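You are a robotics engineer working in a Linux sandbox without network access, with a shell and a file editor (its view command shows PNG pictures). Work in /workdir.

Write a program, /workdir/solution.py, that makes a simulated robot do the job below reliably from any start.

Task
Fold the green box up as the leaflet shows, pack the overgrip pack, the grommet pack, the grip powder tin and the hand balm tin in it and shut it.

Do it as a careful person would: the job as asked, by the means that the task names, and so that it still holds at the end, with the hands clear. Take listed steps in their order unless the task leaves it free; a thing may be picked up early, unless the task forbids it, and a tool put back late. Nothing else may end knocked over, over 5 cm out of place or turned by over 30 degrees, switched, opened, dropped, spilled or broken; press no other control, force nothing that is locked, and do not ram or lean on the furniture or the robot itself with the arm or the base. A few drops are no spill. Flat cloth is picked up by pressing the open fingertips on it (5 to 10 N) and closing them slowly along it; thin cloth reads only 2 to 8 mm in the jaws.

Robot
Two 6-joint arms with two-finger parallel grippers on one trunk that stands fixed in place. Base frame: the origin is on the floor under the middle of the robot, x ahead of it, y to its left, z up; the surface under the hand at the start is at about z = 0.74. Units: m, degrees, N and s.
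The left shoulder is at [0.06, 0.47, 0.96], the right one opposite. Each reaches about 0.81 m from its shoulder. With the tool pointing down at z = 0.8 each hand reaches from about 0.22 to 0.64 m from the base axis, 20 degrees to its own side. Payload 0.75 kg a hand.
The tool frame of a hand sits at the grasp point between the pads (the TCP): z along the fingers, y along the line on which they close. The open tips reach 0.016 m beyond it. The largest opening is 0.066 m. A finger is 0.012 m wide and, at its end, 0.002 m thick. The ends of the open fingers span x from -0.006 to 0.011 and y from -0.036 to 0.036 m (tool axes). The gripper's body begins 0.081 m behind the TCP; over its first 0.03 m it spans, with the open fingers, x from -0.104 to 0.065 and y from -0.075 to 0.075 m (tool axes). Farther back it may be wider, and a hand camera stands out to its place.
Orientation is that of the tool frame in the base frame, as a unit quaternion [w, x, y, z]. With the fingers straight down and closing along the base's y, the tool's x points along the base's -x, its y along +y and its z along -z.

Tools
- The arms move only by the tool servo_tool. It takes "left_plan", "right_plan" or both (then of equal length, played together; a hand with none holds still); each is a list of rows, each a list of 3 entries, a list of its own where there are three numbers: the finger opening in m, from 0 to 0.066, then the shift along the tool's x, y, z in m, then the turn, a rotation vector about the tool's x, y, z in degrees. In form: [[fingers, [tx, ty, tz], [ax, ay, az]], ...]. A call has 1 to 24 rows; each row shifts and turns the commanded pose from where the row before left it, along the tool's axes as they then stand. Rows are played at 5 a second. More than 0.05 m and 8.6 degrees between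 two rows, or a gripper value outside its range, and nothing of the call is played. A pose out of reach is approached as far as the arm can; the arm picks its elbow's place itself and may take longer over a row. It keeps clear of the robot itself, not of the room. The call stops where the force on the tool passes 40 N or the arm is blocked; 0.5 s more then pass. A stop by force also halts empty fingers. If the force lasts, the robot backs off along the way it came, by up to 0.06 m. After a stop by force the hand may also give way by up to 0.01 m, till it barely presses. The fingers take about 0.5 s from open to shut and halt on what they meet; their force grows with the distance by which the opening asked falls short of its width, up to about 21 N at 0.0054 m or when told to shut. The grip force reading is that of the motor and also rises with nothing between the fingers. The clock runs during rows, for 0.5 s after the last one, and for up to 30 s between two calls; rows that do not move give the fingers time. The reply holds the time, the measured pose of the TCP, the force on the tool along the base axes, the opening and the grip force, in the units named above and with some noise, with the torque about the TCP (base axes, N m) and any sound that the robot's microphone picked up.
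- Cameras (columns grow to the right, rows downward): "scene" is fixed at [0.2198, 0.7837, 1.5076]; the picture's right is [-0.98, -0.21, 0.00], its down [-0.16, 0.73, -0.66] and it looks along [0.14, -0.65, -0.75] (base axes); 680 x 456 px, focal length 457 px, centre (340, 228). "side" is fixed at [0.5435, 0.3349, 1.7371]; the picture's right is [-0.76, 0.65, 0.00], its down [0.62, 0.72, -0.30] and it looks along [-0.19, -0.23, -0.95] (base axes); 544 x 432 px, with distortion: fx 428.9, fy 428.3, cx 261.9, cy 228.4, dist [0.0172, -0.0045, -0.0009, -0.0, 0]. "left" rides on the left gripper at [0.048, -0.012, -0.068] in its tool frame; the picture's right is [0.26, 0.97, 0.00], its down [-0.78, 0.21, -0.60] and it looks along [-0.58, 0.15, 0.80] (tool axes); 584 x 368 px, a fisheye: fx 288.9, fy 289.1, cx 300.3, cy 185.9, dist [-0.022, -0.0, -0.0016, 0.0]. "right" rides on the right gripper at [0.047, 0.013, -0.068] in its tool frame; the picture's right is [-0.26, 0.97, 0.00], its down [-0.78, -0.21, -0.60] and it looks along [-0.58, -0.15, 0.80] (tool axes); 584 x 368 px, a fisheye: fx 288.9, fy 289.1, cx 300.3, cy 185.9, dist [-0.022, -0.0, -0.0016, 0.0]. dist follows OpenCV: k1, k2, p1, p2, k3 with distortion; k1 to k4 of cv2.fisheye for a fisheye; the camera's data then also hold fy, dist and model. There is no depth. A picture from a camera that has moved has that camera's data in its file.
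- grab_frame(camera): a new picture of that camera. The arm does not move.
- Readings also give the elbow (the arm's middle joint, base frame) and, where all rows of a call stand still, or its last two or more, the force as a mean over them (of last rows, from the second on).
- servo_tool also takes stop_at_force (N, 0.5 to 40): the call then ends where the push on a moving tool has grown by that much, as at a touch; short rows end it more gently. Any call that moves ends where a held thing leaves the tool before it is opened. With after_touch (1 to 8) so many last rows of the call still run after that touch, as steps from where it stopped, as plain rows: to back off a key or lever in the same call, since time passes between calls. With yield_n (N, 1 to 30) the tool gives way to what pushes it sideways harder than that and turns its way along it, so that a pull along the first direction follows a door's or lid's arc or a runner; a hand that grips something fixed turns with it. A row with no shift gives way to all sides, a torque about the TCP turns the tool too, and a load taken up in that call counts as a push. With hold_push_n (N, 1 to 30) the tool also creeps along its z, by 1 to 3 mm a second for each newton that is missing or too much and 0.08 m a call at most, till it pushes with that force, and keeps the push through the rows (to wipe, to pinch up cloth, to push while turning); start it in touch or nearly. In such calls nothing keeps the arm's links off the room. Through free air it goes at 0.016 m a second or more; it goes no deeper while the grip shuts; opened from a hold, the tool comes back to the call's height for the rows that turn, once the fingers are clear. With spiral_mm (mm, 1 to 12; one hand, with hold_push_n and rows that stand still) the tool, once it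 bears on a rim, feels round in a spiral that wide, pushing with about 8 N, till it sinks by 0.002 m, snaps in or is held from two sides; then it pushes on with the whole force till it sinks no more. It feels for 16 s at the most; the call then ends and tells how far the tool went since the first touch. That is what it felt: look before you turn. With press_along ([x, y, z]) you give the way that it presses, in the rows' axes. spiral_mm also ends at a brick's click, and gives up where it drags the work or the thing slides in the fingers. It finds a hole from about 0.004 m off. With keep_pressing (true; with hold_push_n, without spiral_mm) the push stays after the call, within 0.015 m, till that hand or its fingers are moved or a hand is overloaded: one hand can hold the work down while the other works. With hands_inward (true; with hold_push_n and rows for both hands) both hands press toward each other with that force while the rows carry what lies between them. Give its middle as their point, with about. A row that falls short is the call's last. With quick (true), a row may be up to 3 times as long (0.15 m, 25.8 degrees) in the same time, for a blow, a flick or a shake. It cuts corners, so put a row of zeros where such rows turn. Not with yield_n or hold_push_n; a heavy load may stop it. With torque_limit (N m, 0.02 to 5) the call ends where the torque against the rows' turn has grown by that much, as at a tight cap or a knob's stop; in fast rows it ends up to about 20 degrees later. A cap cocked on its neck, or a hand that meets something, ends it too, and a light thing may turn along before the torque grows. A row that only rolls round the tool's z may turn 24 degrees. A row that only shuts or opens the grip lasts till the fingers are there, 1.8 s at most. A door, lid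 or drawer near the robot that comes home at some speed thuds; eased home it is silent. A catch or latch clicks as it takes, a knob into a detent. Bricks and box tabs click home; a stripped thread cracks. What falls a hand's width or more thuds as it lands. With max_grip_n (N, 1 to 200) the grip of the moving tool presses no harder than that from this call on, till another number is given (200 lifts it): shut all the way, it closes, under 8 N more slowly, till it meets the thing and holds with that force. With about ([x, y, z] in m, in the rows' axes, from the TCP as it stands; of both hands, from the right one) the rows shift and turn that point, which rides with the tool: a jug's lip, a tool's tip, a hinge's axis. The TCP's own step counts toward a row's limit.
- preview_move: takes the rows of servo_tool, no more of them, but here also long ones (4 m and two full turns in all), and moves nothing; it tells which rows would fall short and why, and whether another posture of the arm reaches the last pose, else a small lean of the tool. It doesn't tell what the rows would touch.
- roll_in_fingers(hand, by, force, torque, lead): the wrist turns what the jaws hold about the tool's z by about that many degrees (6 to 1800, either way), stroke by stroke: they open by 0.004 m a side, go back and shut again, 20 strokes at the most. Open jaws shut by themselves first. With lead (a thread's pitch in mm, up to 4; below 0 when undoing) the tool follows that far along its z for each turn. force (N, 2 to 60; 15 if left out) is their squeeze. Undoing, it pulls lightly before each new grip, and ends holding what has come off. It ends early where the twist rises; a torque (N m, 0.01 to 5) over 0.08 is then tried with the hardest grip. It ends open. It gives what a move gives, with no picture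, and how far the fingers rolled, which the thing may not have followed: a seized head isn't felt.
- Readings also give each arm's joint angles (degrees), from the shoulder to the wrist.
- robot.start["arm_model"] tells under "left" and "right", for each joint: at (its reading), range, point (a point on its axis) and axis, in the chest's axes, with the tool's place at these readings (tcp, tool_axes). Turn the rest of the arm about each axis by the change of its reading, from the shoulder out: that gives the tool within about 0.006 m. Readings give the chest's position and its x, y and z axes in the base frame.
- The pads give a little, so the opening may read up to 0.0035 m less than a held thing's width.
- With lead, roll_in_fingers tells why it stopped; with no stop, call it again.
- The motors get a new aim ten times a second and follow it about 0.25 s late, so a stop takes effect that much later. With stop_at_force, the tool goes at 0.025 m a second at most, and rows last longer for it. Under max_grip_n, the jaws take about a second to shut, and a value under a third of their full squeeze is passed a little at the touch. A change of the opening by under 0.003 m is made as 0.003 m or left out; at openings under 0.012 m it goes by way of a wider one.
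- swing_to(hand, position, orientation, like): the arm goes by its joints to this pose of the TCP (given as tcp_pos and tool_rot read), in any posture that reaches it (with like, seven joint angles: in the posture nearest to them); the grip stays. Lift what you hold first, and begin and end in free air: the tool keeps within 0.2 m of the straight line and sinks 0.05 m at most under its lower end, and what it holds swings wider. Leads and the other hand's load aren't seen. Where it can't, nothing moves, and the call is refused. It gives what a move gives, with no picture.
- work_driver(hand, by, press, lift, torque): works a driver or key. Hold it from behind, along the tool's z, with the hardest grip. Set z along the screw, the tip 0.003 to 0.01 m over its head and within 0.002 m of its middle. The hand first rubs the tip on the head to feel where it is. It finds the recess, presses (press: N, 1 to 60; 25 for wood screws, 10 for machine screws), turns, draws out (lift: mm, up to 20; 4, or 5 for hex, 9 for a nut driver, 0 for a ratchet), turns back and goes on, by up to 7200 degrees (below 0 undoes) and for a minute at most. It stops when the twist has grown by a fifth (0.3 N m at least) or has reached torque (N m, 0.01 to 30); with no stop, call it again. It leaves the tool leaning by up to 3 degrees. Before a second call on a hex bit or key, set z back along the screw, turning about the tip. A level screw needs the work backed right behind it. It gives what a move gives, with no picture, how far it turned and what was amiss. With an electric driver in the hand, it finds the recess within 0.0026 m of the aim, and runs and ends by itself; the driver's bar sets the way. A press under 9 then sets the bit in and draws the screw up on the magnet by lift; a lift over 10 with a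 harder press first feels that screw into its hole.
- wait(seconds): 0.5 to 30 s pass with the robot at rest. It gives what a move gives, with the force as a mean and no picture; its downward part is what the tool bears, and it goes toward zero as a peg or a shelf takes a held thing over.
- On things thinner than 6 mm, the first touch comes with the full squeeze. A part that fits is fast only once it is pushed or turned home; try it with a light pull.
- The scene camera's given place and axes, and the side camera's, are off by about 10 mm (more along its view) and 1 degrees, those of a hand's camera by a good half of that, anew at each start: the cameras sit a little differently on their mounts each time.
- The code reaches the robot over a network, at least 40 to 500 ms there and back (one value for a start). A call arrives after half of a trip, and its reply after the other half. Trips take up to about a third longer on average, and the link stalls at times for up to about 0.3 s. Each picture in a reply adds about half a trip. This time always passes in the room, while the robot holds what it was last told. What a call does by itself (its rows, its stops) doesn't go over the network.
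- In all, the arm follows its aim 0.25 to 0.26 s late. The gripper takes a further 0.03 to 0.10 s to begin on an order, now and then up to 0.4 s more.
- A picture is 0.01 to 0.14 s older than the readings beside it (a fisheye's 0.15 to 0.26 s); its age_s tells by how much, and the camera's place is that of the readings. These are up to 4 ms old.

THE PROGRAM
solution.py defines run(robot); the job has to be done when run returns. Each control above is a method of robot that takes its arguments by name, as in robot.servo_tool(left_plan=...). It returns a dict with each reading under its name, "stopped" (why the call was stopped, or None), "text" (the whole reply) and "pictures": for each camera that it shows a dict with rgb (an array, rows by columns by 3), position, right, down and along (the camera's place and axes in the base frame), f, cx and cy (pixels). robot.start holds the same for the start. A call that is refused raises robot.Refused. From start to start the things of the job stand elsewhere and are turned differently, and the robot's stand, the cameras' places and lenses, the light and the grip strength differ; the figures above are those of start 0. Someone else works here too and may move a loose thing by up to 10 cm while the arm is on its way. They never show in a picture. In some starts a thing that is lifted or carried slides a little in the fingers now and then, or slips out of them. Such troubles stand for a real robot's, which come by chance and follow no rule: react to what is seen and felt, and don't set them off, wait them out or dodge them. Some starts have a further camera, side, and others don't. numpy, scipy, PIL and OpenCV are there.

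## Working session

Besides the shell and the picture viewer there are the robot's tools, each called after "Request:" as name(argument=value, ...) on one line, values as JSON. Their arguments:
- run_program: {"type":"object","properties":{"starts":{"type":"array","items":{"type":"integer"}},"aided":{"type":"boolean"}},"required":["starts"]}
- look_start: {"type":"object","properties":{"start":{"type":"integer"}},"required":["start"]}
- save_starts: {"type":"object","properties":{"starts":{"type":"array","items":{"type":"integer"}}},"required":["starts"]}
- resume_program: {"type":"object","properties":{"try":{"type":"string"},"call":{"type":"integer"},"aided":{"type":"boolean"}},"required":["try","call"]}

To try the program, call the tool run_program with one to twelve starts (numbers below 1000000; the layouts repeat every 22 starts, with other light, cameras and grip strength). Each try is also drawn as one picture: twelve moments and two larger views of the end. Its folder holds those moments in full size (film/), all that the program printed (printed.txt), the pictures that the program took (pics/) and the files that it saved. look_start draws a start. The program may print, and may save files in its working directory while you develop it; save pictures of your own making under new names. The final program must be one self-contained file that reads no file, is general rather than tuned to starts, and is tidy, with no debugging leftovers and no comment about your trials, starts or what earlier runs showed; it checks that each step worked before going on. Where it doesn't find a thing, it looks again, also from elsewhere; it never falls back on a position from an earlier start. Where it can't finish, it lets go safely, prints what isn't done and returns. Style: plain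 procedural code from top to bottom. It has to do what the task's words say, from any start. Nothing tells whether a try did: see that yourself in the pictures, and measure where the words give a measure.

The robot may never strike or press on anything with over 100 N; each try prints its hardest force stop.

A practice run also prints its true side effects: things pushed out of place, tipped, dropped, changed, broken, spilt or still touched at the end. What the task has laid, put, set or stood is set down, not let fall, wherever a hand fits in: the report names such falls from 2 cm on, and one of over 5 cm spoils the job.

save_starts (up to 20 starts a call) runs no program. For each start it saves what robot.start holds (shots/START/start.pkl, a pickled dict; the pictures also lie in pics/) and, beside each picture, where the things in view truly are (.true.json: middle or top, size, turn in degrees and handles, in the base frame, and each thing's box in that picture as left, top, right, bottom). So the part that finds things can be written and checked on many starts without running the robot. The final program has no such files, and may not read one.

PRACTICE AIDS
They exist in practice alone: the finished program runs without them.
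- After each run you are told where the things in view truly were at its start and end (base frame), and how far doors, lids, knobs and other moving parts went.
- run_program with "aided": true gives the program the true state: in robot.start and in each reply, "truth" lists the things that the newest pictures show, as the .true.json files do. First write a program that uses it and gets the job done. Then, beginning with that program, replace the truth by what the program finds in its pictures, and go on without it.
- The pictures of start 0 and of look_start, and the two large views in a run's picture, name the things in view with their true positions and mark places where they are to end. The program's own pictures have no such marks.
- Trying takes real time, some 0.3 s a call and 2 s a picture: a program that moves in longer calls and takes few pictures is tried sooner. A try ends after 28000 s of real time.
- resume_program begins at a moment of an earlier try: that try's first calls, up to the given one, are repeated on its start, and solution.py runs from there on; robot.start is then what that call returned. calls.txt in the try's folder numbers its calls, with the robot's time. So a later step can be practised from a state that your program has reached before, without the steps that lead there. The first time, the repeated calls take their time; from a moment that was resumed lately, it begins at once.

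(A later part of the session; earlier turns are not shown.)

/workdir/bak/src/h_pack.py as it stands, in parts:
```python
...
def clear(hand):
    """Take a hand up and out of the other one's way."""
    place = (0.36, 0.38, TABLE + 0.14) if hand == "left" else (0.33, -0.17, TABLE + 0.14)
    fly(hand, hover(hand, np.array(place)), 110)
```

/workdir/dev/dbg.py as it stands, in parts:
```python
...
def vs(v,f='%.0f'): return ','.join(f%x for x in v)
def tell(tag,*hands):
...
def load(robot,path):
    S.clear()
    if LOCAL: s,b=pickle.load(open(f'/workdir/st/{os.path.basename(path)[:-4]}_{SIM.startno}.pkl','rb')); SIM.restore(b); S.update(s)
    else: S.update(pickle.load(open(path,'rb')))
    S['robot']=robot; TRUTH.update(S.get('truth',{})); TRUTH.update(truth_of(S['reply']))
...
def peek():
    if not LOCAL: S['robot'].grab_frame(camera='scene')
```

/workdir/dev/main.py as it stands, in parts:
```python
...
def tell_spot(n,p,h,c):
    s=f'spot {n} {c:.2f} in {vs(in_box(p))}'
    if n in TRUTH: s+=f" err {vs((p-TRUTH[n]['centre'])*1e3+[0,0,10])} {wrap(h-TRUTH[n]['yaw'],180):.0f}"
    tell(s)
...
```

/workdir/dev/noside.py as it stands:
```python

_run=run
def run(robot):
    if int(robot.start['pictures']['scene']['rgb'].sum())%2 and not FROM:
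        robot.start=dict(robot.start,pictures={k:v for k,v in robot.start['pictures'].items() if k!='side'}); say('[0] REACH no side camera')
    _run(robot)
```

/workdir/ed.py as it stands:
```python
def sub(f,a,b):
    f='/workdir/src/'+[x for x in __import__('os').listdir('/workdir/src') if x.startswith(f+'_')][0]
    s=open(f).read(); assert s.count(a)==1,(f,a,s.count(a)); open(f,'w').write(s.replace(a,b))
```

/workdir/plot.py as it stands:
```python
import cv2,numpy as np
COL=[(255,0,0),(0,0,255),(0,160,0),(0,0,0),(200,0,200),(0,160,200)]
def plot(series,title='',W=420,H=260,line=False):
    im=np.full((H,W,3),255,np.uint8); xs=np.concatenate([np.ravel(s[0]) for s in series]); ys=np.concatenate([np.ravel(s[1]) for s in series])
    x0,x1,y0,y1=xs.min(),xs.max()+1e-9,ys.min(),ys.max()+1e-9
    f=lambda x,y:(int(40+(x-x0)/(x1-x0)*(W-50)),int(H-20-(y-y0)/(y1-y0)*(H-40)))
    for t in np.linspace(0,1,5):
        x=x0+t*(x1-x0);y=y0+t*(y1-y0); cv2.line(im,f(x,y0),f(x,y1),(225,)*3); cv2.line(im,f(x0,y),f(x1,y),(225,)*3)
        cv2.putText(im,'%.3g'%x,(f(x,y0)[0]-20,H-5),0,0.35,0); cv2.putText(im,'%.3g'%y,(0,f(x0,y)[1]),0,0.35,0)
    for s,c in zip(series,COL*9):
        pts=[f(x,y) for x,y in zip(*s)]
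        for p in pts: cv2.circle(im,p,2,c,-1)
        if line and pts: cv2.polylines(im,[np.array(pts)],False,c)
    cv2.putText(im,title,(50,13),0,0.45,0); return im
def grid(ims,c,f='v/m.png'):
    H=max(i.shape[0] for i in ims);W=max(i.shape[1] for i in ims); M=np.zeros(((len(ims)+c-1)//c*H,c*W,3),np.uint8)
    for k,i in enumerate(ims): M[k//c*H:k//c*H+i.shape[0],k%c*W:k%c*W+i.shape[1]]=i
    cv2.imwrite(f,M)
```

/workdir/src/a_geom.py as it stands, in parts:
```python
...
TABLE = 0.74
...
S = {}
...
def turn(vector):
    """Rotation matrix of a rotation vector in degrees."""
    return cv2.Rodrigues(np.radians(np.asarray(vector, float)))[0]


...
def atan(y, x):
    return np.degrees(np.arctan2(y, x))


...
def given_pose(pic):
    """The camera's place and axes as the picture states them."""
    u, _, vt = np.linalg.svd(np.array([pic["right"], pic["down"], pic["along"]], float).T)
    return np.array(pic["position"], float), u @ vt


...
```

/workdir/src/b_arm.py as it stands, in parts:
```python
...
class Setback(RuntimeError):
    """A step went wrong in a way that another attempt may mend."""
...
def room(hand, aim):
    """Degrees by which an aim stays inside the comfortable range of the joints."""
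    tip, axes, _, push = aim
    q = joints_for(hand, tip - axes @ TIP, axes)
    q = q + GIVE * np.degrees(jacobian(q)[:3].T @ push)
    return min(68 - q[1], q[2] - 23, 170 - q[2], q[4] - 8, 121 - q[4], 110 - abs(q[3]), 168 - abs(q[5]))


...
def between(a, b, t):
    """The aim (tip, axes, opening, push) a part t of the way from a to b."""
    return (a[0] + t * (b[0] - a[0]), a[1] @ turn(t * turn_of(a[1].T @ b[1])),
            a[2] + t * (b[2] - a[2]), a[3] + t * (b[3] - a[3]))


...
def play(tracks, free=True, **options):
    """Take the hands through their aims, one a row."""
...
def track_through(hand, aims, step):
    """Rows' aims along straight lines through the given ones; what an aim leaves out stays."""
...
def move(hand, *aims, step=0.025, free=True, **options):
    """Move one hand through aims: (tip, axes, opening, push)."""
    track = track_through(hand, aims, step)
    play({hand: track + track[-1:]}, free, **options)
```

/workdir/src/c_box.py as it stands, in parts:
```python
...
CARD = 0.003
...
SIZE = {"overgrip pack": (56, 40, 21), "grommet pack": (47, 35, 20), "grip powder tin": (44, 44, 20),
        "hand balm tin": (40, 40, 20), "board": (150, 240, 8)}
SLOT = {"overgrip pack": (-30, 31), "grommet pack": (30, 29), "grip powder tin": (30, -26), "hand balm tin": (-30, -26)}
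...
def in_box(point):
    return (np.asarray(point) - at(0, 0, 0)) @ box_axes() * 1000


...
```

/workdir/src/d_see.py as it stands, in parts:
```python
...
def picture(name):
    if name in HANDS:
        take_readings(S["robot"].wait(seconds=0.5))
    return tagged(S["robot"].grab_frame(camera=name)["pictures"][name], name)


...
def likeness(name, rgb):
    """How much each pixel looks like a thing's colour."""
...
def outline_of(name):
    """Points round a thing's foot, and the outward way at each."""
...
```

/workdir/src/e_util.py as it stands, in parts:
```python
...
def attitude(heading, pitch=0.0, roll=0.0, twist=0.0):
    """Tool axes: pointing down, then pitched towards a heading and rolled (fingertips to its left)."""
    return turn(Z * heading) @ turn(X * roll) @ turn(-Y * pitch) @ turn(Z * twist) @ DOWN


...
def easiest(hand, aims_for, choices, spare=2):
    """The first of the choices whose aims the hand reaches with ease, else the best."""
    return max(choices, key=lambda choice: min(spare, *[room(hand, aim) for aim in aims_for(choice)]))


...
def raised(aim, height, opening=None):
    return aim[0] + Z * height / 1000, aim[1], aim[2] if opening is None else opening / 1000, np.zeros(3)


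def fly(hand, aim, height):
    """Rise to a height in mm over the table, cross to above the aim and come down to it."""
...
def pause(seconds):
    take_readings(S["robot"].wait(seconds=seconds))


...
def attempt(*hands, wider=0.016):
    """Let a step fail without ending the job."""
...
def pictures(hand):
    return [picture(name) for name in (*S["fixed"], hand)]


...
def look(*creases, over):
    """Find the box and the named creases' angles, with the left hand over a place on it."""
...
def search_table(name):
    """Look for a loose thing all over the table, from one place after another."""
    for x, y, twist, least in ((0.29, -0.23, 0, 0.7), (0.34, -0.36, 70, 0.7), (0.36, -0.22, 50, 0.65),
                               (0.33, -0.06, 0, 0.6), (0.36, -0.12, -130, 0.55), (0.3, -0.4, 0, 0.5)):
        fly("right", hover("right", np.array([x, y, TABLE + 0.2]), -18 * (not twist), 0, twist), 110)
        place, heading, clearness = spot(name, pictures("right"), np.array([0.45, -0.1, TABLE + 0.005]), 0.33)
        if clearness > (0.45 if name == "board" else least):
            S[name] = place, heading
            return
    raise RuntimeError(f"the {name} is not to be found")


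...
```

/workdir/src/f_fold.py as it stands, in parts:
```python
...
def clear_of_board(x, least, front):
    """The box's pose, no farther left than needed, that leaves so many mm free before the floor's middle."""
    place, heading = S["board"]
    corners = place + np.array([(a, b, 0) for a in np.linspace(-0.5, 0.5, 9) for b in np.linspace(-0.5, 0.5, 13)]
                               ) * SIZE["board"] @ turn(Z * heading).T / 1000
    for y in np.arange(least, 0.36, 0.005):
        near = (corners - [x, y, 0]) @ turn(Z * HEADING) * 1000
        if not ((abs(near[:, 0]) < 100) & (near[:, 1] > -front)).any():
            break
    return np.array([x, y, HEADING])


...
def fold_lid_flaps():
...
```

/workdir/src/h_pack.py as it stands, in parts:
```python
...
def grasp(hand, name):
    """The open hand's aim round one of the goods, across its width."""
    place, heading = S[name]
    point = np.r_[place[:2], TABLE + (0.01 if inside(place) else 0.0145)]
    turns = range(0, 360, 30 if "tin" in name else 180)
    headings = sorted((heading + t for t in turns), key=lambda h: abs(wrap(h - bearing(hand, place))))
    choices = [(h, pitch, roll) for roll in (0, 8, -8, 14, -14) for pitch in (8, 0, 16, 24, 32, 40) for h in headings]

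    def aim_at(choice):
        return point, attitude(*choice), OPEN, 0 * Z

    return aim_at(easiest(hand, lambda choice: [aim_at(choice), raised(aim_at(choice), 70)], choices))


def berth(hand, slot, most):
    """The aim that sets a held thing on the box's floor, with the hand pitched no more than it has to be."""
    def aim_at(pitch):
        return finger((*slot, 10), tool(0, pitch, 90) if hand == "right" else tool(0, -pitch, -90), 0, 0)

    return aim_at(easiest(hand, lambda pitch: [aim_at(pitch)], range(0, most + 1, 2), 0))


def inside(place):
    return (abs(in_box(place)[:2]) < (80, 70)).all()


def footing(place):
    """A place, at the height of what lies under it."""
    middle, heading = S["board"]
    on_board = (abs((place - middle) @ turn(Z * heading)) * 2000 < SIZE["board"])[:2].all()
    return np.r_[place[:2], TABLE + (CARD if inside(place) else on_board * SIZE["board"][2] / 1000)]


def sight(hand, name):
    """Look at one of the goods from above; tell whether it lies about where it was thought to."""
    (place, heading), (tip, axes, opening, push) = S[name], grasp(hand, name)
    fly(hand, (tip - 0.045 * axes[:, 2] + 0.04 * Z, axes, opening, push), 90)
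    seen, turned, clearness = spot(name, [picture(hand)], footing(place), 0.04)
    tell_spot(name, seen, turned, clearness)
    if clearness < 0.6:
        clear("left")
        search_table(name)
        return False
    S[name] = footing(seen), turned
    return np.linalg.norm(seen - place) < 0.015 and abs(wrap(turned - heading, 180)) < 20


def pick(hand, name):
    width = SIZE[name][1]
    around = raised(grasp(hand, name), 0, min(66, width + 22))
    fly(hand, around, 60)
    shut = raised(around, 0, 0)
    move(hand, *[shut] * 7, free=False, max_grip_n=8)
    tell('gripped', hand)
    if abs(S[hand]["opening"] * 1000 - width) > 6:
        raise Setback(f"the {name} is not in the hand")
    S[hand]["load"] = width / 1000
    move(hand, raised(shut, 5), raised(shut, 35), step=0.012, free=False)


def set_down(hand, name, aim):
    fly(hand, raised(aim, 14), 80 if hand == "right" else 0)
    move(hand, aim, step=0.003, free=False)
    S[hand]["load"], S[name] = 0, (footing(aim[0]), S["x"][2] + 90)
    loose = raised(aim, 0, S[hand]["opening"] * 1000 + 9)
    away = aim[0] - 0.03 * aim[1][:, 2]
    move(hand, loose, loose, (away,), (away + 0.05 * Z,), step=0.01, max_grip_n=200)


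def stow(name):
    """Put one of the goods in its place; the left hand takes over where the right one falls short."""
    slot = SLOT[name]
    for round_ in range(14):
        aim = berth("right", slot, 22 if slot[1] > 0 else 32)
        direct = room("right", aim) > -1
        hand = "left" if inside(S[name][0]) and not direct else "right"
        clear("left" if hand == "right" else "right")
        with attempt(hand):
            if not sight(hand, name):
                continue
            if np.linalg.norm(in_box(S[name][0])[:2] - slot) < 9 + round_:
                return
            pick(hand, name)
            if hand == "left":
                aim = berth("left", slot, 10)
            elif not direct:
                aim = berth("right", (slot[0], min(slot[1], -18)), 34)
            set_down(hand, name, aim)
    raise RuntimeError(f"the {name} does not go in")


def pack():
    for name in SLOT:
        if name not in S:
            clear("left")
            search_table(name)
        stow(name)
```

View /workdir/v/n.png

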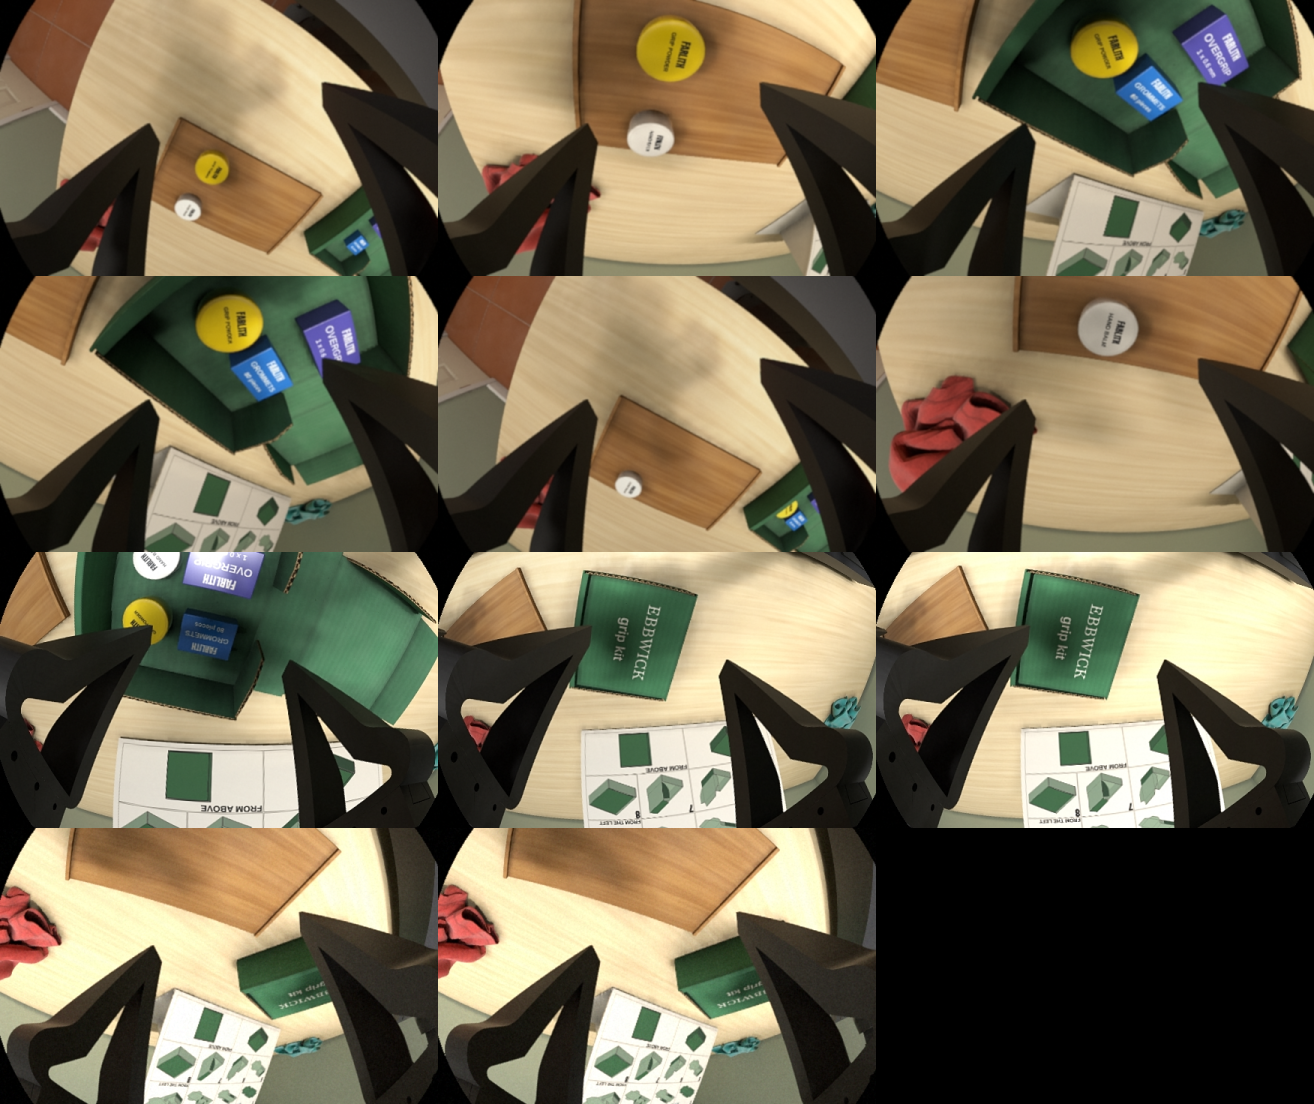

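```bash
cd /workdir; python - <<'E'
import cv2,numpy as np,glob
key=lambda p:int(p.split('/')[-1].split('_')[0])
R=[p for p in sorted(glob.glob('/workdir/runs/062_start209/pics/*_right.png'),key=key) if key(p)>750][:9]
ims=[cv2.imread(p) for p in R]
ims=[cv2.resize(i,(438,276),interpolation=cv2.INTER_AREA) for i in ims]
print([key(p) for p in R])
cv2.imwrite('/workdir/v/n.png',np.vstack([np.hstack(ims[i:i+3]) for i in (0,3,6)]))
E
cat runs/062_start209/pics/762_right.json; cat dev/main.py dev/dbg.py | head -120; cat mkstate
```

```text
[762, 768, 773, 778, 783, 788, 793, 797, 803]
{"position": [0.4306, -0.2182, 0.9183], "right": [-0.2709, 0.9581, 0.093], "down": [0.735, 0.1435, 0.6627], "along": [0.6215, 0.2479, -0.7431], "f": 288.9, "cx": 300.3, "cy": 185.9, "fy": 289.1, "dist": [-0.022, -0.0, -0.0016, 0.0], "model": "fisheye", "age_s": 0.163}
def tell_look(results,pics):
    s=' '.join('%.2f'%r[0] for r in results)+' '+' '.join('%d/%d'%p['agreement'] for p in pics)
    if 'green box' in TRUTH:
        s+=' err '+vs((S['x'][:3]-true_box())*[1e3,1e3,1])+' '+' '.join(f"{SHORT[n]}~{angle(n):.0f}({TRUTH[n]['now']:.0f})" for n in CREASES if n in TRUTH and abs(angle(n)-TRUTH[n]['now'])>4.5)
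    else: s+=' at '+vs(S['x'][:3]*[1e3,1e3,1])+' '+vs(S['x'][3:17])
    tell('look '+s)
def tell_spot(n,p,h,c):
    s=f'spot {n} {c:.2f} in {vs(in_box(p))}'
    if n in TRUTH: s+=f" err {vs((p-TRUTH[n]['centre'])*1e3+[0,0,10])} {wrap(h-TRUTH[n]['yaw'],180):.0f}"
    tell(s)
def run(robot):
    names=[f.__name__ for f,_ in STEPS]; k=0
    if FROM: load(robot,f'/workdir/runs/{FROM[0]}/{FROM[1]}.pkl'); k=names.index(FROM[2])
    else: begin(robot)
    for f,_ in STEPS[k:]:
        f(); save(f.__name__)
        if f.__name__==UNTIL: break
    print('DONE')
import pickle, sys, os
np.set_printoptions(precision=1,suppress=True,linewidth=200)
SHORT={'front wall':'F','wall top':'T','inner wall':'I','back wall':'B','lid':'Lid','lid flap':'Fl','left side':'LS','right side':'RS','left front ear':'LFE','left back ear':'LBE','right front ear':'RFE','right back ear':'RBE','left lid wing':'LW','right lid wing':'RW'}
TRUTH={}; LOG=[]; LOCAL=False; TOLD={}
def truth_of(reply):
    return {t['name'].replace('green box ',''):t for t in reply.get('truth') or []}
OUT=[]
def say(*a):
    if LOCAL: print(*a)
    else: OUT.append(' '.join(map(str,a)))
def shot(*a,**k): pass
def vs(v,f='%.0f'): return ','.join(f%x for x in v)
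def tell(tag,*hands):
    T=TRUTH; b=T.get('green box',dict(centre=(0,0),yaw=0,tilt=0)); now={SHORT[n]:T[n]['now'] for n in SHORT if n in T}
    now.update(x=b['centre'][0]*1000,y=b['centre'][1]*1000,yaw=b['yaw'],tilt=b['tilt'])
    s=' '.join(f"{n}={v:.0f}" for n,v in now.items() if abs(v-TOLD.get(n,0))>1.2); TOLD.update({n:v for n,v in now.items() if abs(v-TOLD.get(n,0))>1.2})
    for h in hands: s+=f" |{h[0]} miss {vs(in_box(tip_pose(h)[0])-in_box(S[h]['aim'][0]))} g{S[h]['opening']*1000:.0f}/{S['reply'][h+'_finger_force']:.0f}"+('' if LOCAL else f" F {vs(S['reply'][h+'_contact_force']@box_axes())}")
    if LOCAL:
        if hands: s+=' |'+' '.join(f"{SHORT.get(a,a)}/{SHORT.get(b,b)}:{np.linalg.norm(w):.0f}".replace('left finger','L').replace('right finger','R') for (a,b),w in SIM.contacts().items() if np.linalg.norm(w)>.6 and ('table' not in(a,b) or 'finger' in a+b))
        if SIM.notes: s+=f' !!{SIM.notes}'.replace('np.float64',''); SIM.notes={}
    say(f"[{S.get('calls')}] {tag}: {s}",S['reply']['stopped'] or '',[v for k,v in S['reply'].items() if 'sound' in k or 'heard' in k] or '')
class Counting:
    def __init__(s,r): s.r=r; s.start=r.start; s.Refused=r.Refused; TRUTH.clear(); TOLD.clear(); TRUTH.update(truth_of(r.start))
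    def __getattr__(s,n):
        f=getattr(s.r,n)
        def g(**k):
            v=f(**k); S['calls']=S.get('calls',0)+1
            if v.get('truth'): TRUTH.update(truth_of(v))
            if not LOCAL: LOG.append(dict({k:x for k,x in v.items() if k!='pictures'},call=S['calls'],tool=n,camera=k.get('camera'),x=S['x'].copy(),cmd={h:S[h].get('command') for h in HANDS},aim={h:S[h].get('aim') for h in HANDS},lead={h:S[h].get('lead') for h in HANDS}))
            return v
        return g
def save(name):
    S['truth']=dict(TRUTH)
    if LOCAL: pickle.dump(({k:v for k,v in S.items() if k!='robot'},SIM.state()),open(f'/workdir/st/{name}_{SIM.startno}.pkl','wb'))
    else: pickle.dump({k:v for k,v in S.items() if k!='robot'},open(name+'.pkl','wb')); say('saved',name,'call',S.get('calls')); print(name,S.get('calls'),end='; ')
def load(robot,path):
    S.clear()
    if LOCAL: s,b=pickle.load(open(f'/workdir/st/{os.path.basename(path)[:-4]}_{SIM.startno}.pkl','rb')); SIM.restore(b); S.update(s)
    else: S.update(pickle.load(open(path,'rb')))
    S['robot']=robot; TRUTH.update(S.get('truth',{})); TRUTH.update(truth_of(S['reply']))
def quiet(f):
    def g(robot):
        try: f(Counting(robot))
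        except Exception:
            import traceback; say(traceback.format_exc()); print(traceback.format_exc()[-200:])
        if not LOCAL: open('out.txt','w').write('\n'.join(OUT))
        pickle.dump(LOG,open('log.pkl','wb'))
        pass
    return g
def true_box(): b=TRUTH['green box']; return np.r_[b['centre'][:2],b['yaw']]
def local_begin(robot):
    S.clear(); S.update(robot=robot,left={},right={},x=np.zeros(83),P=np.eye(83)*1e-8,fixed=[]); take_readings(robot.start)
    for h in HANDS: restart_command(h,0.008,0.008)
    S['bias']=np.zeros(3); cheat()
    for h in HANDS: settle(h)
def cheat():
    S['x'][:3]=true_box()+S['bias']+(SIM.rng.normal(0,1,3)*[5e-4,5e-4,.15] if LOCAL else 0)
    for n in CREASES:
        if n in TRUTH: S['x'][INDEX[n]]=TRUTH[n]['now']
def tell_reach(h,track):
    a=min(track,key=lambda a:room(h,a)); say('REACH',h,vs(in_box(a[0])),'q',vs(joints_for(h,a[0]-a[1]@TIP,a[1])))
def where(word):
    for i in range(SIM.d.ncon):
        c=SIM.d.contact[i]; n=[SIM.m.geom(g).name for g in c.geom]
        if any(word in x for x in n): print('   ',n,vs(in_box(c.pos)),'n',vs(c.frame[:3]@box_axes(),'%.2f'),'d %.1f'%(c.dist*1000))
def peek():
    if not LOCAL: S['robot'].grab_frame(camera='scene')
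#!/usr/bin/env python
# mkstate run basestate call -> runs/run/c<call>.pkl
exec(open('/workdir/off.py').read())
run,st,c=sys.argv[1],sys.argv[2],int(sys.argv[3])
S.update(pickle.load(open(f'runs/{run}/{st}.pkl','rb'))); T=S['truth']
for r in pickle.load(open(f'runs/{run}/log.pkl','rb')):
    if r['call']>c: break
    T.update(truth_of(r)); last=r
    if r['tool']!='grab_frame': take_readings(r)
S['x']=r['x']; S['calls']=c
for h in HANDS:
    a=last['aim'][h]; S[h].update(command=last['cmd'][h],aim=a,lead=last['lead'][h],aim_q=joints_for(h,a[0]-a[1]@TIP,a[1]))
pickle.dump(dict(S),open(f'runs/{run}/c{c}.pkl','wb')); print(vs(S['x'][:17]*([1e3,1e3]+[1]*15)))
```

View /workdir/v/n.png

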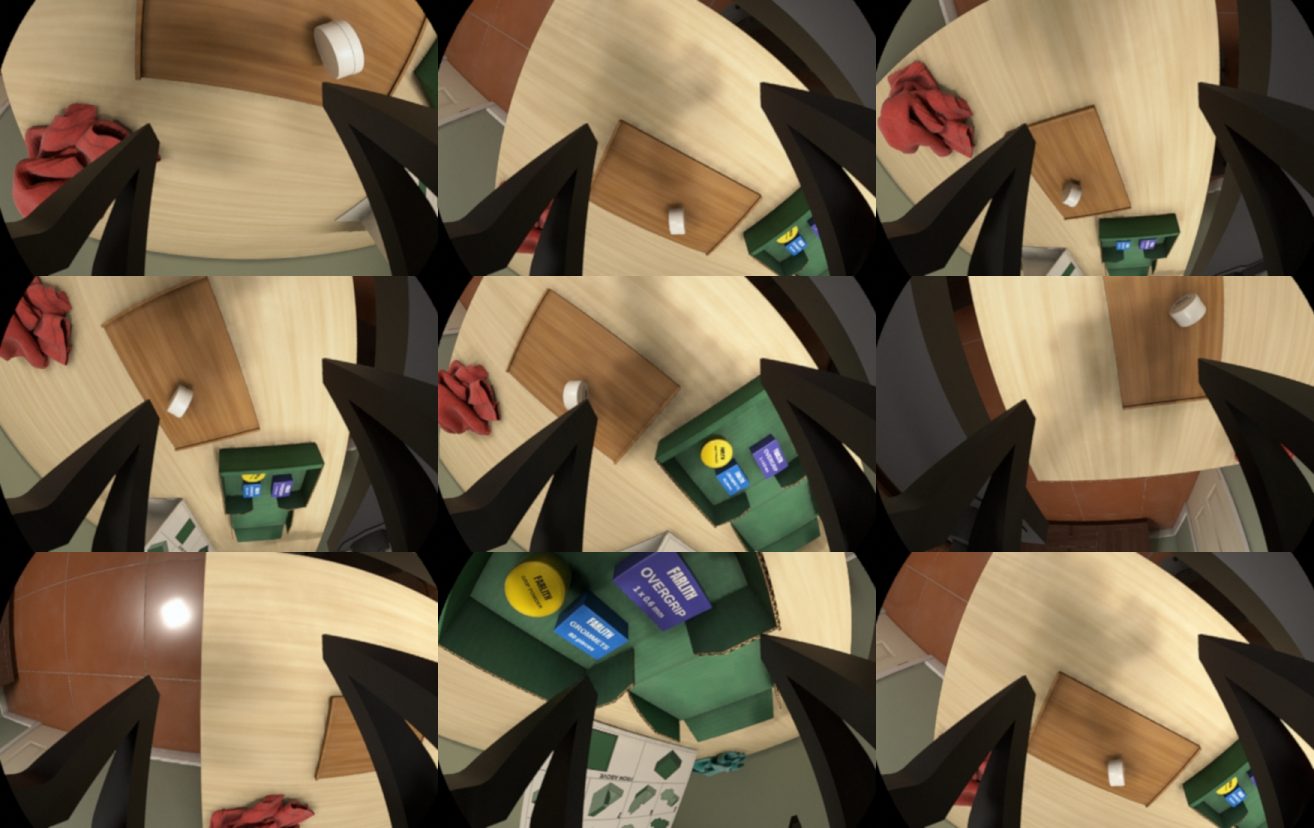

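```bash
cd /workdir; cp -r src bak/src_1545; python - <<'E'
from ed import sub
sub('d','''def outline_of(name):
    """Points round a thing's foot, and the outward way at each."""
    length, width, _ = np.array(SIZE[name]) / 1000
    if "tin" in name:
        out = np.array([turn(Z * a)[:, 0] for a in range(0, 360, 18)])
        return out * length / 2, out
    out = np.repeat([X, Y, -X, -Y], 5, 0)
    return (out + np.cross(Z, out) * np.tile(np.linspace(-0.8, 0.8, 5), 4)[:, None]) * [length, width, 0] / 2, out


def spot(name, pics, place, spread):
    """Search round a place for a thing: its foot's middle, its heading, and how clearly it stands out."""
    rim, out = outline_of(name)
    views = [(pic, camera_pose(pic), likeness(name, pic["rgb"])) for pic in pics]
    heading, turns = 0, 90 * ("tin" not in name)
''','''def outline_of(name, size):
    """Points round a thing's foot and round its top, and the outward way at each."""
    length, width, height = np.array(size) / 1000
    if length == width:
        out = np.array([turn(Z * a)[:, 0] for a in range(0, 360, 18)])
        return out * length / 2, out * length / 2 + height * Z, out
    out = np.repeat([X, Y, -X, -Y], 5, 0)
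    rim = out + np.cross(Z, out) * np.tile(np.linspace(-0.8, 0.8, 5), 4)[:, None]
    middle, half = (rim * [length, width, 0] + height * Z) / 2, height * Z / 2
    if "tin" in name:
        half, out = half * np.sqrt(1 - rim[:, :1] ** 2), out * [3, 1, 1]
    return middle - half, middle + half, out


def match_outline(name, size, views, place, spread):
    """Search round a place for a thing that stands so: its foot's middle, its heading, and how clearly it shows."""
    low, high, out = outline_of(name, size)
    heading, turns = 0, 90 * (size[0] != size[1])
''')
sub('d','''        stride = atan(step * 2000, max(SIZE[name]))''','''        stride = atan(step * 2000, max(size[:2]))''')
sub('d','''                foot, way = places + rim @ turn(Z * h).T, out @ turn(Z * h).T * (0.0008 + step / 2)
                top = foot + Z * SIZE[name][2] / 1000
''','''                R = turn(Z * h)
                foot, top, way = places + low @ R.T, places + high @ R.T, out @ R.T * (0.0008 + step / 2)
''')
sub('d','''    return weights.sum(0) @ places[:, 0], weights.sum(1) @ headings, scores.max()
''','''    return weights.sum(0) @ places[:, 0], weights.sum(1) @ headings, scores.max()


def spot(name, pics, place, spread):
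    """Search round a place for a thing, flat or else on an edge: its place, heading and size, and its clearness."""
    views = [(pic, camera_pose(pic), likeness(name, pic["rgb"])) for pic in pics]
    length, width, height = SIZE[name]
    *pose, clearness = match_outline(name, SIZE[name], views, place, spread)
    results = [((*pose, SIZE[name]), clearness)]
    if name in SLOT and clearness < 0.75:
        for size in {(length, height, width), (width, height, length)}:
            *pose, clearness = match_outline(name, size, views, place, spread)
            results.append(((*pose, size), clearness - 0.05))
    return max(results, key=lambda result: result[1])
''')
E
cat off.py; cat > t40.py <<'E'
exec(open('/workdir/off.py').read())
import json,glob,time
camera_pose=lambda pic,x=None: given_pose(pic)
def ld(p):
    d=json.load(open(p[:-3]+'json')); d['rgb']=np.float32(cv2.imread(p)[...,::-1]); return d
key=lambda p:int(p.split('/')[-1].split('_')[0])
n='hand balm tin'
for p in [p for p in sorted(glob.glob('runs/062_start209/pics/*.png'),key=key) if 744<key(p)<800]:
    pic=ld(p); v=[(pic,given_pose(pic),likeness(n,pic['rgb']))]; s=p.split('/')[-1]
    for size in ((40,40,20),(40,20,40)):
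        t=time.time(); a,h,c=match_outline(n,size,v,np.array([.45,-.1,.745]),.33); s+=f' | {vs(a*1000)} {h:.0f} {c:.2f} {time.time()-t:.1f}s'
    print(s)
E
python t40.py
```

```text
import glob,json,types,time
for f in sorted(glob.glob('/workdir/src/*.py'))+['/workdir/dev/dbg.py']: exec(compile(open(f).read(),f,'exec'))
from plot import *
def readpic(f):
    p=json.load(open(f[:-4]+'.json')); p['rgb']=cv2.imread(f)[...,::-1].copy(); h=p['name']=f[:-4].split('_')[-1]
    if h in HANDS:
        cp,cR=given_pose(p); mp,mR=S[h]['mount']; R=cR@mR.T; S[h]['q']=inverse(h,cp-R@mp,R)
    return tagged(p,h)
745_right.png | 470,-172,745 0 0.88 0.0s | 463,-175,745 -81 0.89 0.2s
749_right.png | 480,-183,745 0 0.64 0.0s | 477,-194,745 -9 0.69 0.2s
762_right.png | 446,-89,745 0 0.61 0.0s | 441,-99,745 45 0.74 0.2s
765_scene.png | 325,139,745 0 0.43 0.0s | 437,-114,745 44 0.79 0.2s
766_side.png | 464,-120,745 0 0.59 0.0s | 463,-120,745 43 0.86 0.2s
768_right.png | 447,-89,745 0 0.53 0.0s | 445,-99,745 44 0.72 0.2s
770_scene.png | 320,139,745 0 0.54 0.0s | 438,-113,745 43 0.75 0.2s
771_side.png | 464,-120,745 0 0.61 0.0s | 463,-120,745 42 0.87 0.2s
773_right.png | 455,-47,745 0 0.53 0.0s | 451,-69,745 40 0.67 0.3s
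775_scene.png | 320,139,745 0 0.48 0.0s | 437,-113,745 43 0.80 0.2s
776_side.png | 464,-120,745 0 0.60 0.0s | 463,-120,745 43 0.87 0.3s
778_right.png | 305,212,745 0 0.62 0.0s | 442,-105,745 39 0.86 0.3s
780_scene.png | 319,139,745 0 0.51 0.0s | 437,-114,745 44 0.79 0.2s
781_side.png | 342,138,745 0 0.49 0.0s | 332,147,745 80 0.65 0.3s
783_right.png | 554,191,745 0 0.60 0.0s | 441,-118,745 39 0.78 0.3s
785_scene.png | 210,-315,745 0 0.50 0.0s | 438,-113,745 43 0.73 0.2s
786_side.png | 467,-320,745 0 0.52 0.0s | 463,-120,745 42 0.79 0.3s
788_right.png | 452,-110,745 0 0.48 0.0s | 451,-112,745 42 0.93 0.3s
790_scene.png | 320,139,745 0 0.54 0.0s | 438,-112,745 43 0.74 0.2s
791_side.png | 464,-120,745 0 0.59 0.0s | 463,-120,745 42 0.86 0.2s
793_right.png | 647,-188,745 0 0.51 0.0s | 497,137,745 22 0.49 0.3s
797_right.png | 532,97,745 0 0.54 0.0s | 321,120,745 -101 0.70 0.3s
```

```bash
cd /workdir; python - <<'E'
from ed import sub
sub('e','''        place, heading, clearness = spot(name, pictures("right"), np.array([0.45, -0.1, TABLE + 0.005]), 0.33)
        if clearness > (0.45 if name == "board" else least):
            S[name] = place, heading
            return
''','''        S[name], clearness = spot(name, pictures("right"), np.array([0.45, -0.1, TABLE + 0.005]), 0.33)
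        if clearness > (0.45 if name == "board" else least):
            return
''')
sub('f','''    place, heading = S["board"]
    corners = place + np.array([(a, b, 0) for a in np.linspace(-0.5, 0.5, 9) for b in np.linspace(-0.5, 0.5, 13)]
                               ) * SIZE["board"] @ turn(Z * heading).T / 1000
''','''    place, heading, size = S["board"]
    grid = np.array([(a, b, 0) for a in np.linspace(-0.5, 0.5, 9) for b in np.linspace(-0.5, 0.5, 13)])
    corners = place + grid * size @ turn(Z * heading).T / 1000
''')
sub('h','''    place, heading = S[name]
    point = np.r_''','''    place, heading, _ = S[name]
    point = np.r_''')
sub('h','''    middle, heading = S["board"]
    on_board = (abs((place - middle) @ turn(Z * heading)) * 2000 < SIZE["board"])[:2].all()
    return np.r_[place[:2], TABLE + (CARD if inside(place) else on_board * SIZE["board"][2] / 1000)]
''','''    middle, heading, size = S["board"]
    on_board = (abs((place - middle) @ turn(Z * heading)) * 2000 < size)[:2].all()
    return np.r_[place[:2], TABLE + (CARD if inside(place) else on_board * size[2] / 1000)]
''')
sub('h','''    (place, heading), (tip, axes, opening, push) = S[name], grasp(hand, name)''','''    (place, heading, _), (tip, axes, opening, push) = S[name], grasp(hand, name)''')
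sub('h','''    seen, turned, clearness = spot(name, [picture(hand)], footing(place), 0.04)
    tell_spot(name, seen, turned, clearness)
''','''    (seen, turned, size), clearness = spot(name, [picture(hand)], footing(place), 0.04)
    tell_spot(name, seen, turned, clearness, size)
''')
sub('h','''    S[name] = footing(seen), turned
''','''    S[name] = footing(seen), turned, size
''')
sub('h','''def pick(hand, name):
    width = SIZE[name][1]
    around = raised(grasp(hand, name), 0, min(66, width + 22))
    fly(hand, around, 60)
    shut = raised(around, 0, 0)
    move(hand, *[shut] * 7, free=False, max_grip_n=8)
    tell('gripped', hand)
    if abs(S[hand]["opening"] * 1000 - width) > 6:
        raise Setback(f"the {name} is not in the hand")
    S[hand]["load"] = width / 1000
    move(hand, raised(shut, 5), raised(shut, 35), step=0.012, free=False)
''','''def take(hand, aim, width):
    """Come down round a thing and close on it gently."""
    fly(hand, raised(aim, 0, min(66, width + 22)), 70)
    move(hand, *[raised(aim, 0, 0)] * 7, free=False, max_grip_n=8)
    tell('gripped', hand)
    if abs(S[hand]["opening"] * 1000 - width) > 6:
        raise Setback("the thing is not in the hand")
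    S[hand]["load"] = width / 1000


def let_go(hand):
    S[hand]["load"] = 0
    loose = raised(S[hand]["aim"], 0, min(66, S[hand]["opening"] * 1000 + 9))
    away = loose[0] - 0.03 * loose[1][:, 2]
    move(hand, loose, loose, (away,), (away + 0.05 * Z,), step=0.01, max_grip_n=200)


def lay_flat(hand, name):
    """Tilt a thing that has landed on an edge beyond its balance."""
    place, heading, (length, _, height) = S[name]

    def aims_for(choice):
        way, first = choice
        tilts = [attitude(heading + way, first + tilt) for tilt in (0, 25, 50)]
        return [(place + Z * height / 2000 + 0.008 * axes[:, 2], axes, 0, 0 * Z) for axes in tilts]

    upright, tilted, over = aims_for(easiest(hand, aims_for, list(product((90, -90), (-20, -10, -30, 0, -40)))))
    take(hand, upright, length)
    move(hand, raised(tilted, 4), raised(over, 2), step=0.004, free=False)
    tell('tilted', hand)
    let_go(hand)
''')
sub('h','''def set_down(hand, name, aim):
    fly(hand, raised(aim, 14), 80 if hand == "right" else 0)
    move(hand, aim, step=0.003, free=False)
    S[hand]["load"], S[name] = 0, (footing(aim[0]), S["x"][2] + 90)
    loose = raised(aim, 0, S[hand]["opening"] * 1000 + 9)
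    away = aim[0] - 0.03 * aim[1][:, 2]
    move(hand, loose, loose, (away,), (away + 0.05 * Z,), step=0.01, max_grip_n=200)
''','''def carry(hand, name, aim):
    """Pick up one of the goods and set it down in the box."""
    take(hand, grasp(hand, name), SIZE[name][1])
    move(hand, raised(S[hand]["aim"], 5), raised(S[hand]["aim"], 35), step=0.012, free=False)
    fly(hand, raised(aim, 14), 80 if hand == "right" else 0)
    move(hand, aim, step=0.003, free=False)
    S[name] = footing(aim[0]), S["x"][2] + 90, SIZE[name]
    let_go(hand)
''')
s=open('/workdir/src/h_pack.py').read()
a=s.index('def stow('); b=s.index('def pack(')
s=s[:a]+'''def stow(name):
    """Put one of the goods in its place; the left hand takes over where the right one falls short."""
    slot, laid = SLOT[name], False
    for round_ in range(16):
        hand, aim = "right", berth("right", slot, 22 if slot[1] > 0 else 32)
        if room(hand, aim) < -1 and inside(S[name][0]):
            hand, aim = "left", berth("left", slot, 10)
        elif room(hand, aim) < -1:
            aim = berth(hand, (slot[0], min(slot[1], -18)), 34)
        clear("left" if hand == "right" else "right")
        with attempt(hand):
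            if not sight(hand, name):
                continue
            place, _, size = S[name]
            if laid and size == SIZE[name] and np.linalg.norm(in_box(place)[:2] - slot) < 9 + round_:
                return
            laid = False
            if size == SIZE[name]:
                carry(hand, name, aim)
                laid = True
            else:
                lay_flat(hand, name)
            continue
        clear("right")
        look(over=(0, 0))
    raise RuntimeError(f"the {name} does not go in")


def pack():
    for name in SLOT:
        clear("left")
        search_table(name)
        stow(name)
'''
open('/workdir/src/h_pack.py','w').write(s)
E
sed -i 's/def tell_spot(n,p,h,c):/def tell_spot(n,p,h,c,size=0):/; s/s=f.spot {n} {c:.2f} in {vs(in_box(p))}./s=f"spot {n} {size} {c:.2f} in {vs(in_box(p))}"/' dev/main.py
python - <<'E'
s=open('/workdir/dev/main.py').read()
s=s.replace("""step(); save""","""step(); save""").replace("k=names.index(FROM[2])\n","k=names.index(FROM[2]); S['board']=(*S['board'][:2],SIZE['board'])\n")
open('/workdir/dev/main.py','w').write(s)
E
cat dev/main.py | tail -14; cat src/h_pack.py | sed -n 1,20p; python -c "
import pickle
for r in ('106','113','116','120'):
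    s=pickle.load(open(f'/workdir/runs/061_start{r}/fold_lid_flaps.pkl','rb')); print(r,s['calls'],[k for k in s if 'pack' in k or 'tin' in k]); print(s['truth']['hand balm tin'])"
```

```text
    else: s+=' at '+vs(S['x'][:3]*[1e3,1e3,1])+' '+vs(S['x'][3:17])
    tell('look '+s)
def tell_spot(n,p,h,c,size=0):
    s=f"spot {n} {size} {c:.2f} in {vs(in_box(p))}"
    if n in TRUTH: s+=f" err {vs((p-TRUTH[n]['centre'])*1e3+[0,0,10])} {wrap(h-TRUTH[n]['yaw'],180):.0f}"
    tell(s)
def run(robot):
    names=[f.__name__ for f,_ in STEPS]; k=0
    if FROM: load(robot,f'/workdir/runs/{FROM[0]}/{FROM[1]}.pkl'); k=names.index(FROM[2]); S['board']=(*S['board'][:2],SIZE['board'])
    else: begin(robot)
    for f,_ in STEPS[k:]:
        f(); save(f.__name__)
        if f.__name__==UNTIL: break
    print('DONE')
# ---------------------------------------------------------------- packing

def grasp(hand, name):
    """The open hand's aim round one of the goods, across its width."""
    place, heading, _ = S[name]
    point = np.r_[place[:2], TABLE + (0.01 if inside(place) else 0.0145)]
    turns = range(0, 360, 30 if "tin" in name else 180)
    headings = sorted((heading + t for t in turns), key=lambda h: abs(wrap(h - bearing(hand, place))))
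    choices = [(h, pitch, roll) for roll in (0, 8, -8, 14, -14) for pitch in (8, 0, 16, 24, 32, 40) for h in headings]

    def aim_at(choice):
        return point, attitude(*choice), OPEN, 0 * Z

    return aim_at(easiest(hand, lambda choice: [aim_at(choice), raised(aim_at(choice), 70)], choices))


def berth(hand, slot, most):
    """The aim that sets a held thing on the box's floor, with the hand pitched no more than it has to be."""
    def aim_at(pitch):
        return finger((*slot, 10), tool(0, pitch, 90) if hand == "right" else tool(0, -pitch, -90), 0, 0)
106 630 []
{'name': 'hand balm tin', 'centre': [0.428, -0.197, 0.758], 'size': [0.04, 0.04, 0.02], 'yaw': -101.0, 'tilt': 0, 'foot_top_z': [0.748, 0.768]}
113 612 []
{'name': 'hand balm tin', 'centre': [0.353, -0.213, 0.758], 'size': [0.04, 0.04, 0.02], 'yaw': -129.0, 'tilt': 0, 'foot_top_z': [0.748, 0.768]}
116 547 []
{'name': 'hand balm tin', 'centre': [0.335, -0.114, 0.758], 'size': [0.04, 0.04, 0.02], 'yaw': 180.0, 'tilt': 0, 'foot_top_z': [0.748, 0.768]}
120 582 []
{'name': 'hand balm tin', 'centre': [0.535, -0.105, 0.758], 'size': [0.04, 0.04, 0.02], 'yaw': 94.0, 'tilt': 0, 'foot_top_z': [0.748, 0.768]}
```

```bash
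cd /workdir; cat > dev/drops.py <<'E'

_carry=carry; SEEN=set()
def carry(hand,name,aim):
    if name in SEEN: return _carry(hand,name,aim)
    SEEN.add(name); rng=np.random.default_rng(int(abs(S['x'][0])*1e7)+len(SEEN))
    place,heading,_=S[name]
    if rng.random()<.45:
        across=int(rng.integers(2)) if 'pack' in name else 0
        width,tall=SIZE[name][1-across],SIZE[name][across]
        h0=heading+90*across if 'pack' in name else rng.uniform(0,360)
        def aims(c):
            return [(place+Z*z/1000+0.003*attitude(c[0],c[1]+t)[:,2],attitude(c[0],c[1]+t),0,0*Z) for t,z in ((0,10),(10,tall/2+8),(45,tall/2+8),(80,tall/2+6),(80,tall/2+2))]
        A=aims(easiest(hand,aims,list(product((h0,h0+180),(-40,-30,-50,-20)))))
        take(hand,A[0],width); move(hand,*A[1:],step=0.005,free=False); let_go(hand); what=f'stand {tall}'
    else:
        take(hand,grasp(hand,name),SIZE[name][1]); a=raised(S[hand]['aim'],66); move(hand,a,step=0.012,free=False)
        f=rng.uniform(0.1,1.05); b=between(a,raised(aim,70),f); b=(b[0],b[1]@turn(Y*rng.uniform(-25,25)),b[2],b[3])
        S[hand]['load']=0; tr=track_through(hand,[b],0.035); tr[-1]=raised(tr[-1],0,66); play({hand:tr+tr[-1:]*3},False,max_grip_n=200); what=f'drop {f:.2f}'
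    pause(2); peek(); t=TRUTH[name]; say(f"TEST {name} {what} -> in {vs(in_box(t['centre']))} tilt {t['tilt']} yaw {t['yaw']}")
    raise Setback('test')
_stow=stow
def stow(name):
    _stow(name); say('STOWED',name,[f"{n[:6]} {vs(in_box(TRUTH[n]['centre']))} t{TRUTH[n]['tilt']}" for n in SLOT if n in SEEN])
E
EXTRA="dev/noside.py dev/drops.py" ./mk
```

```text
(no output)
```

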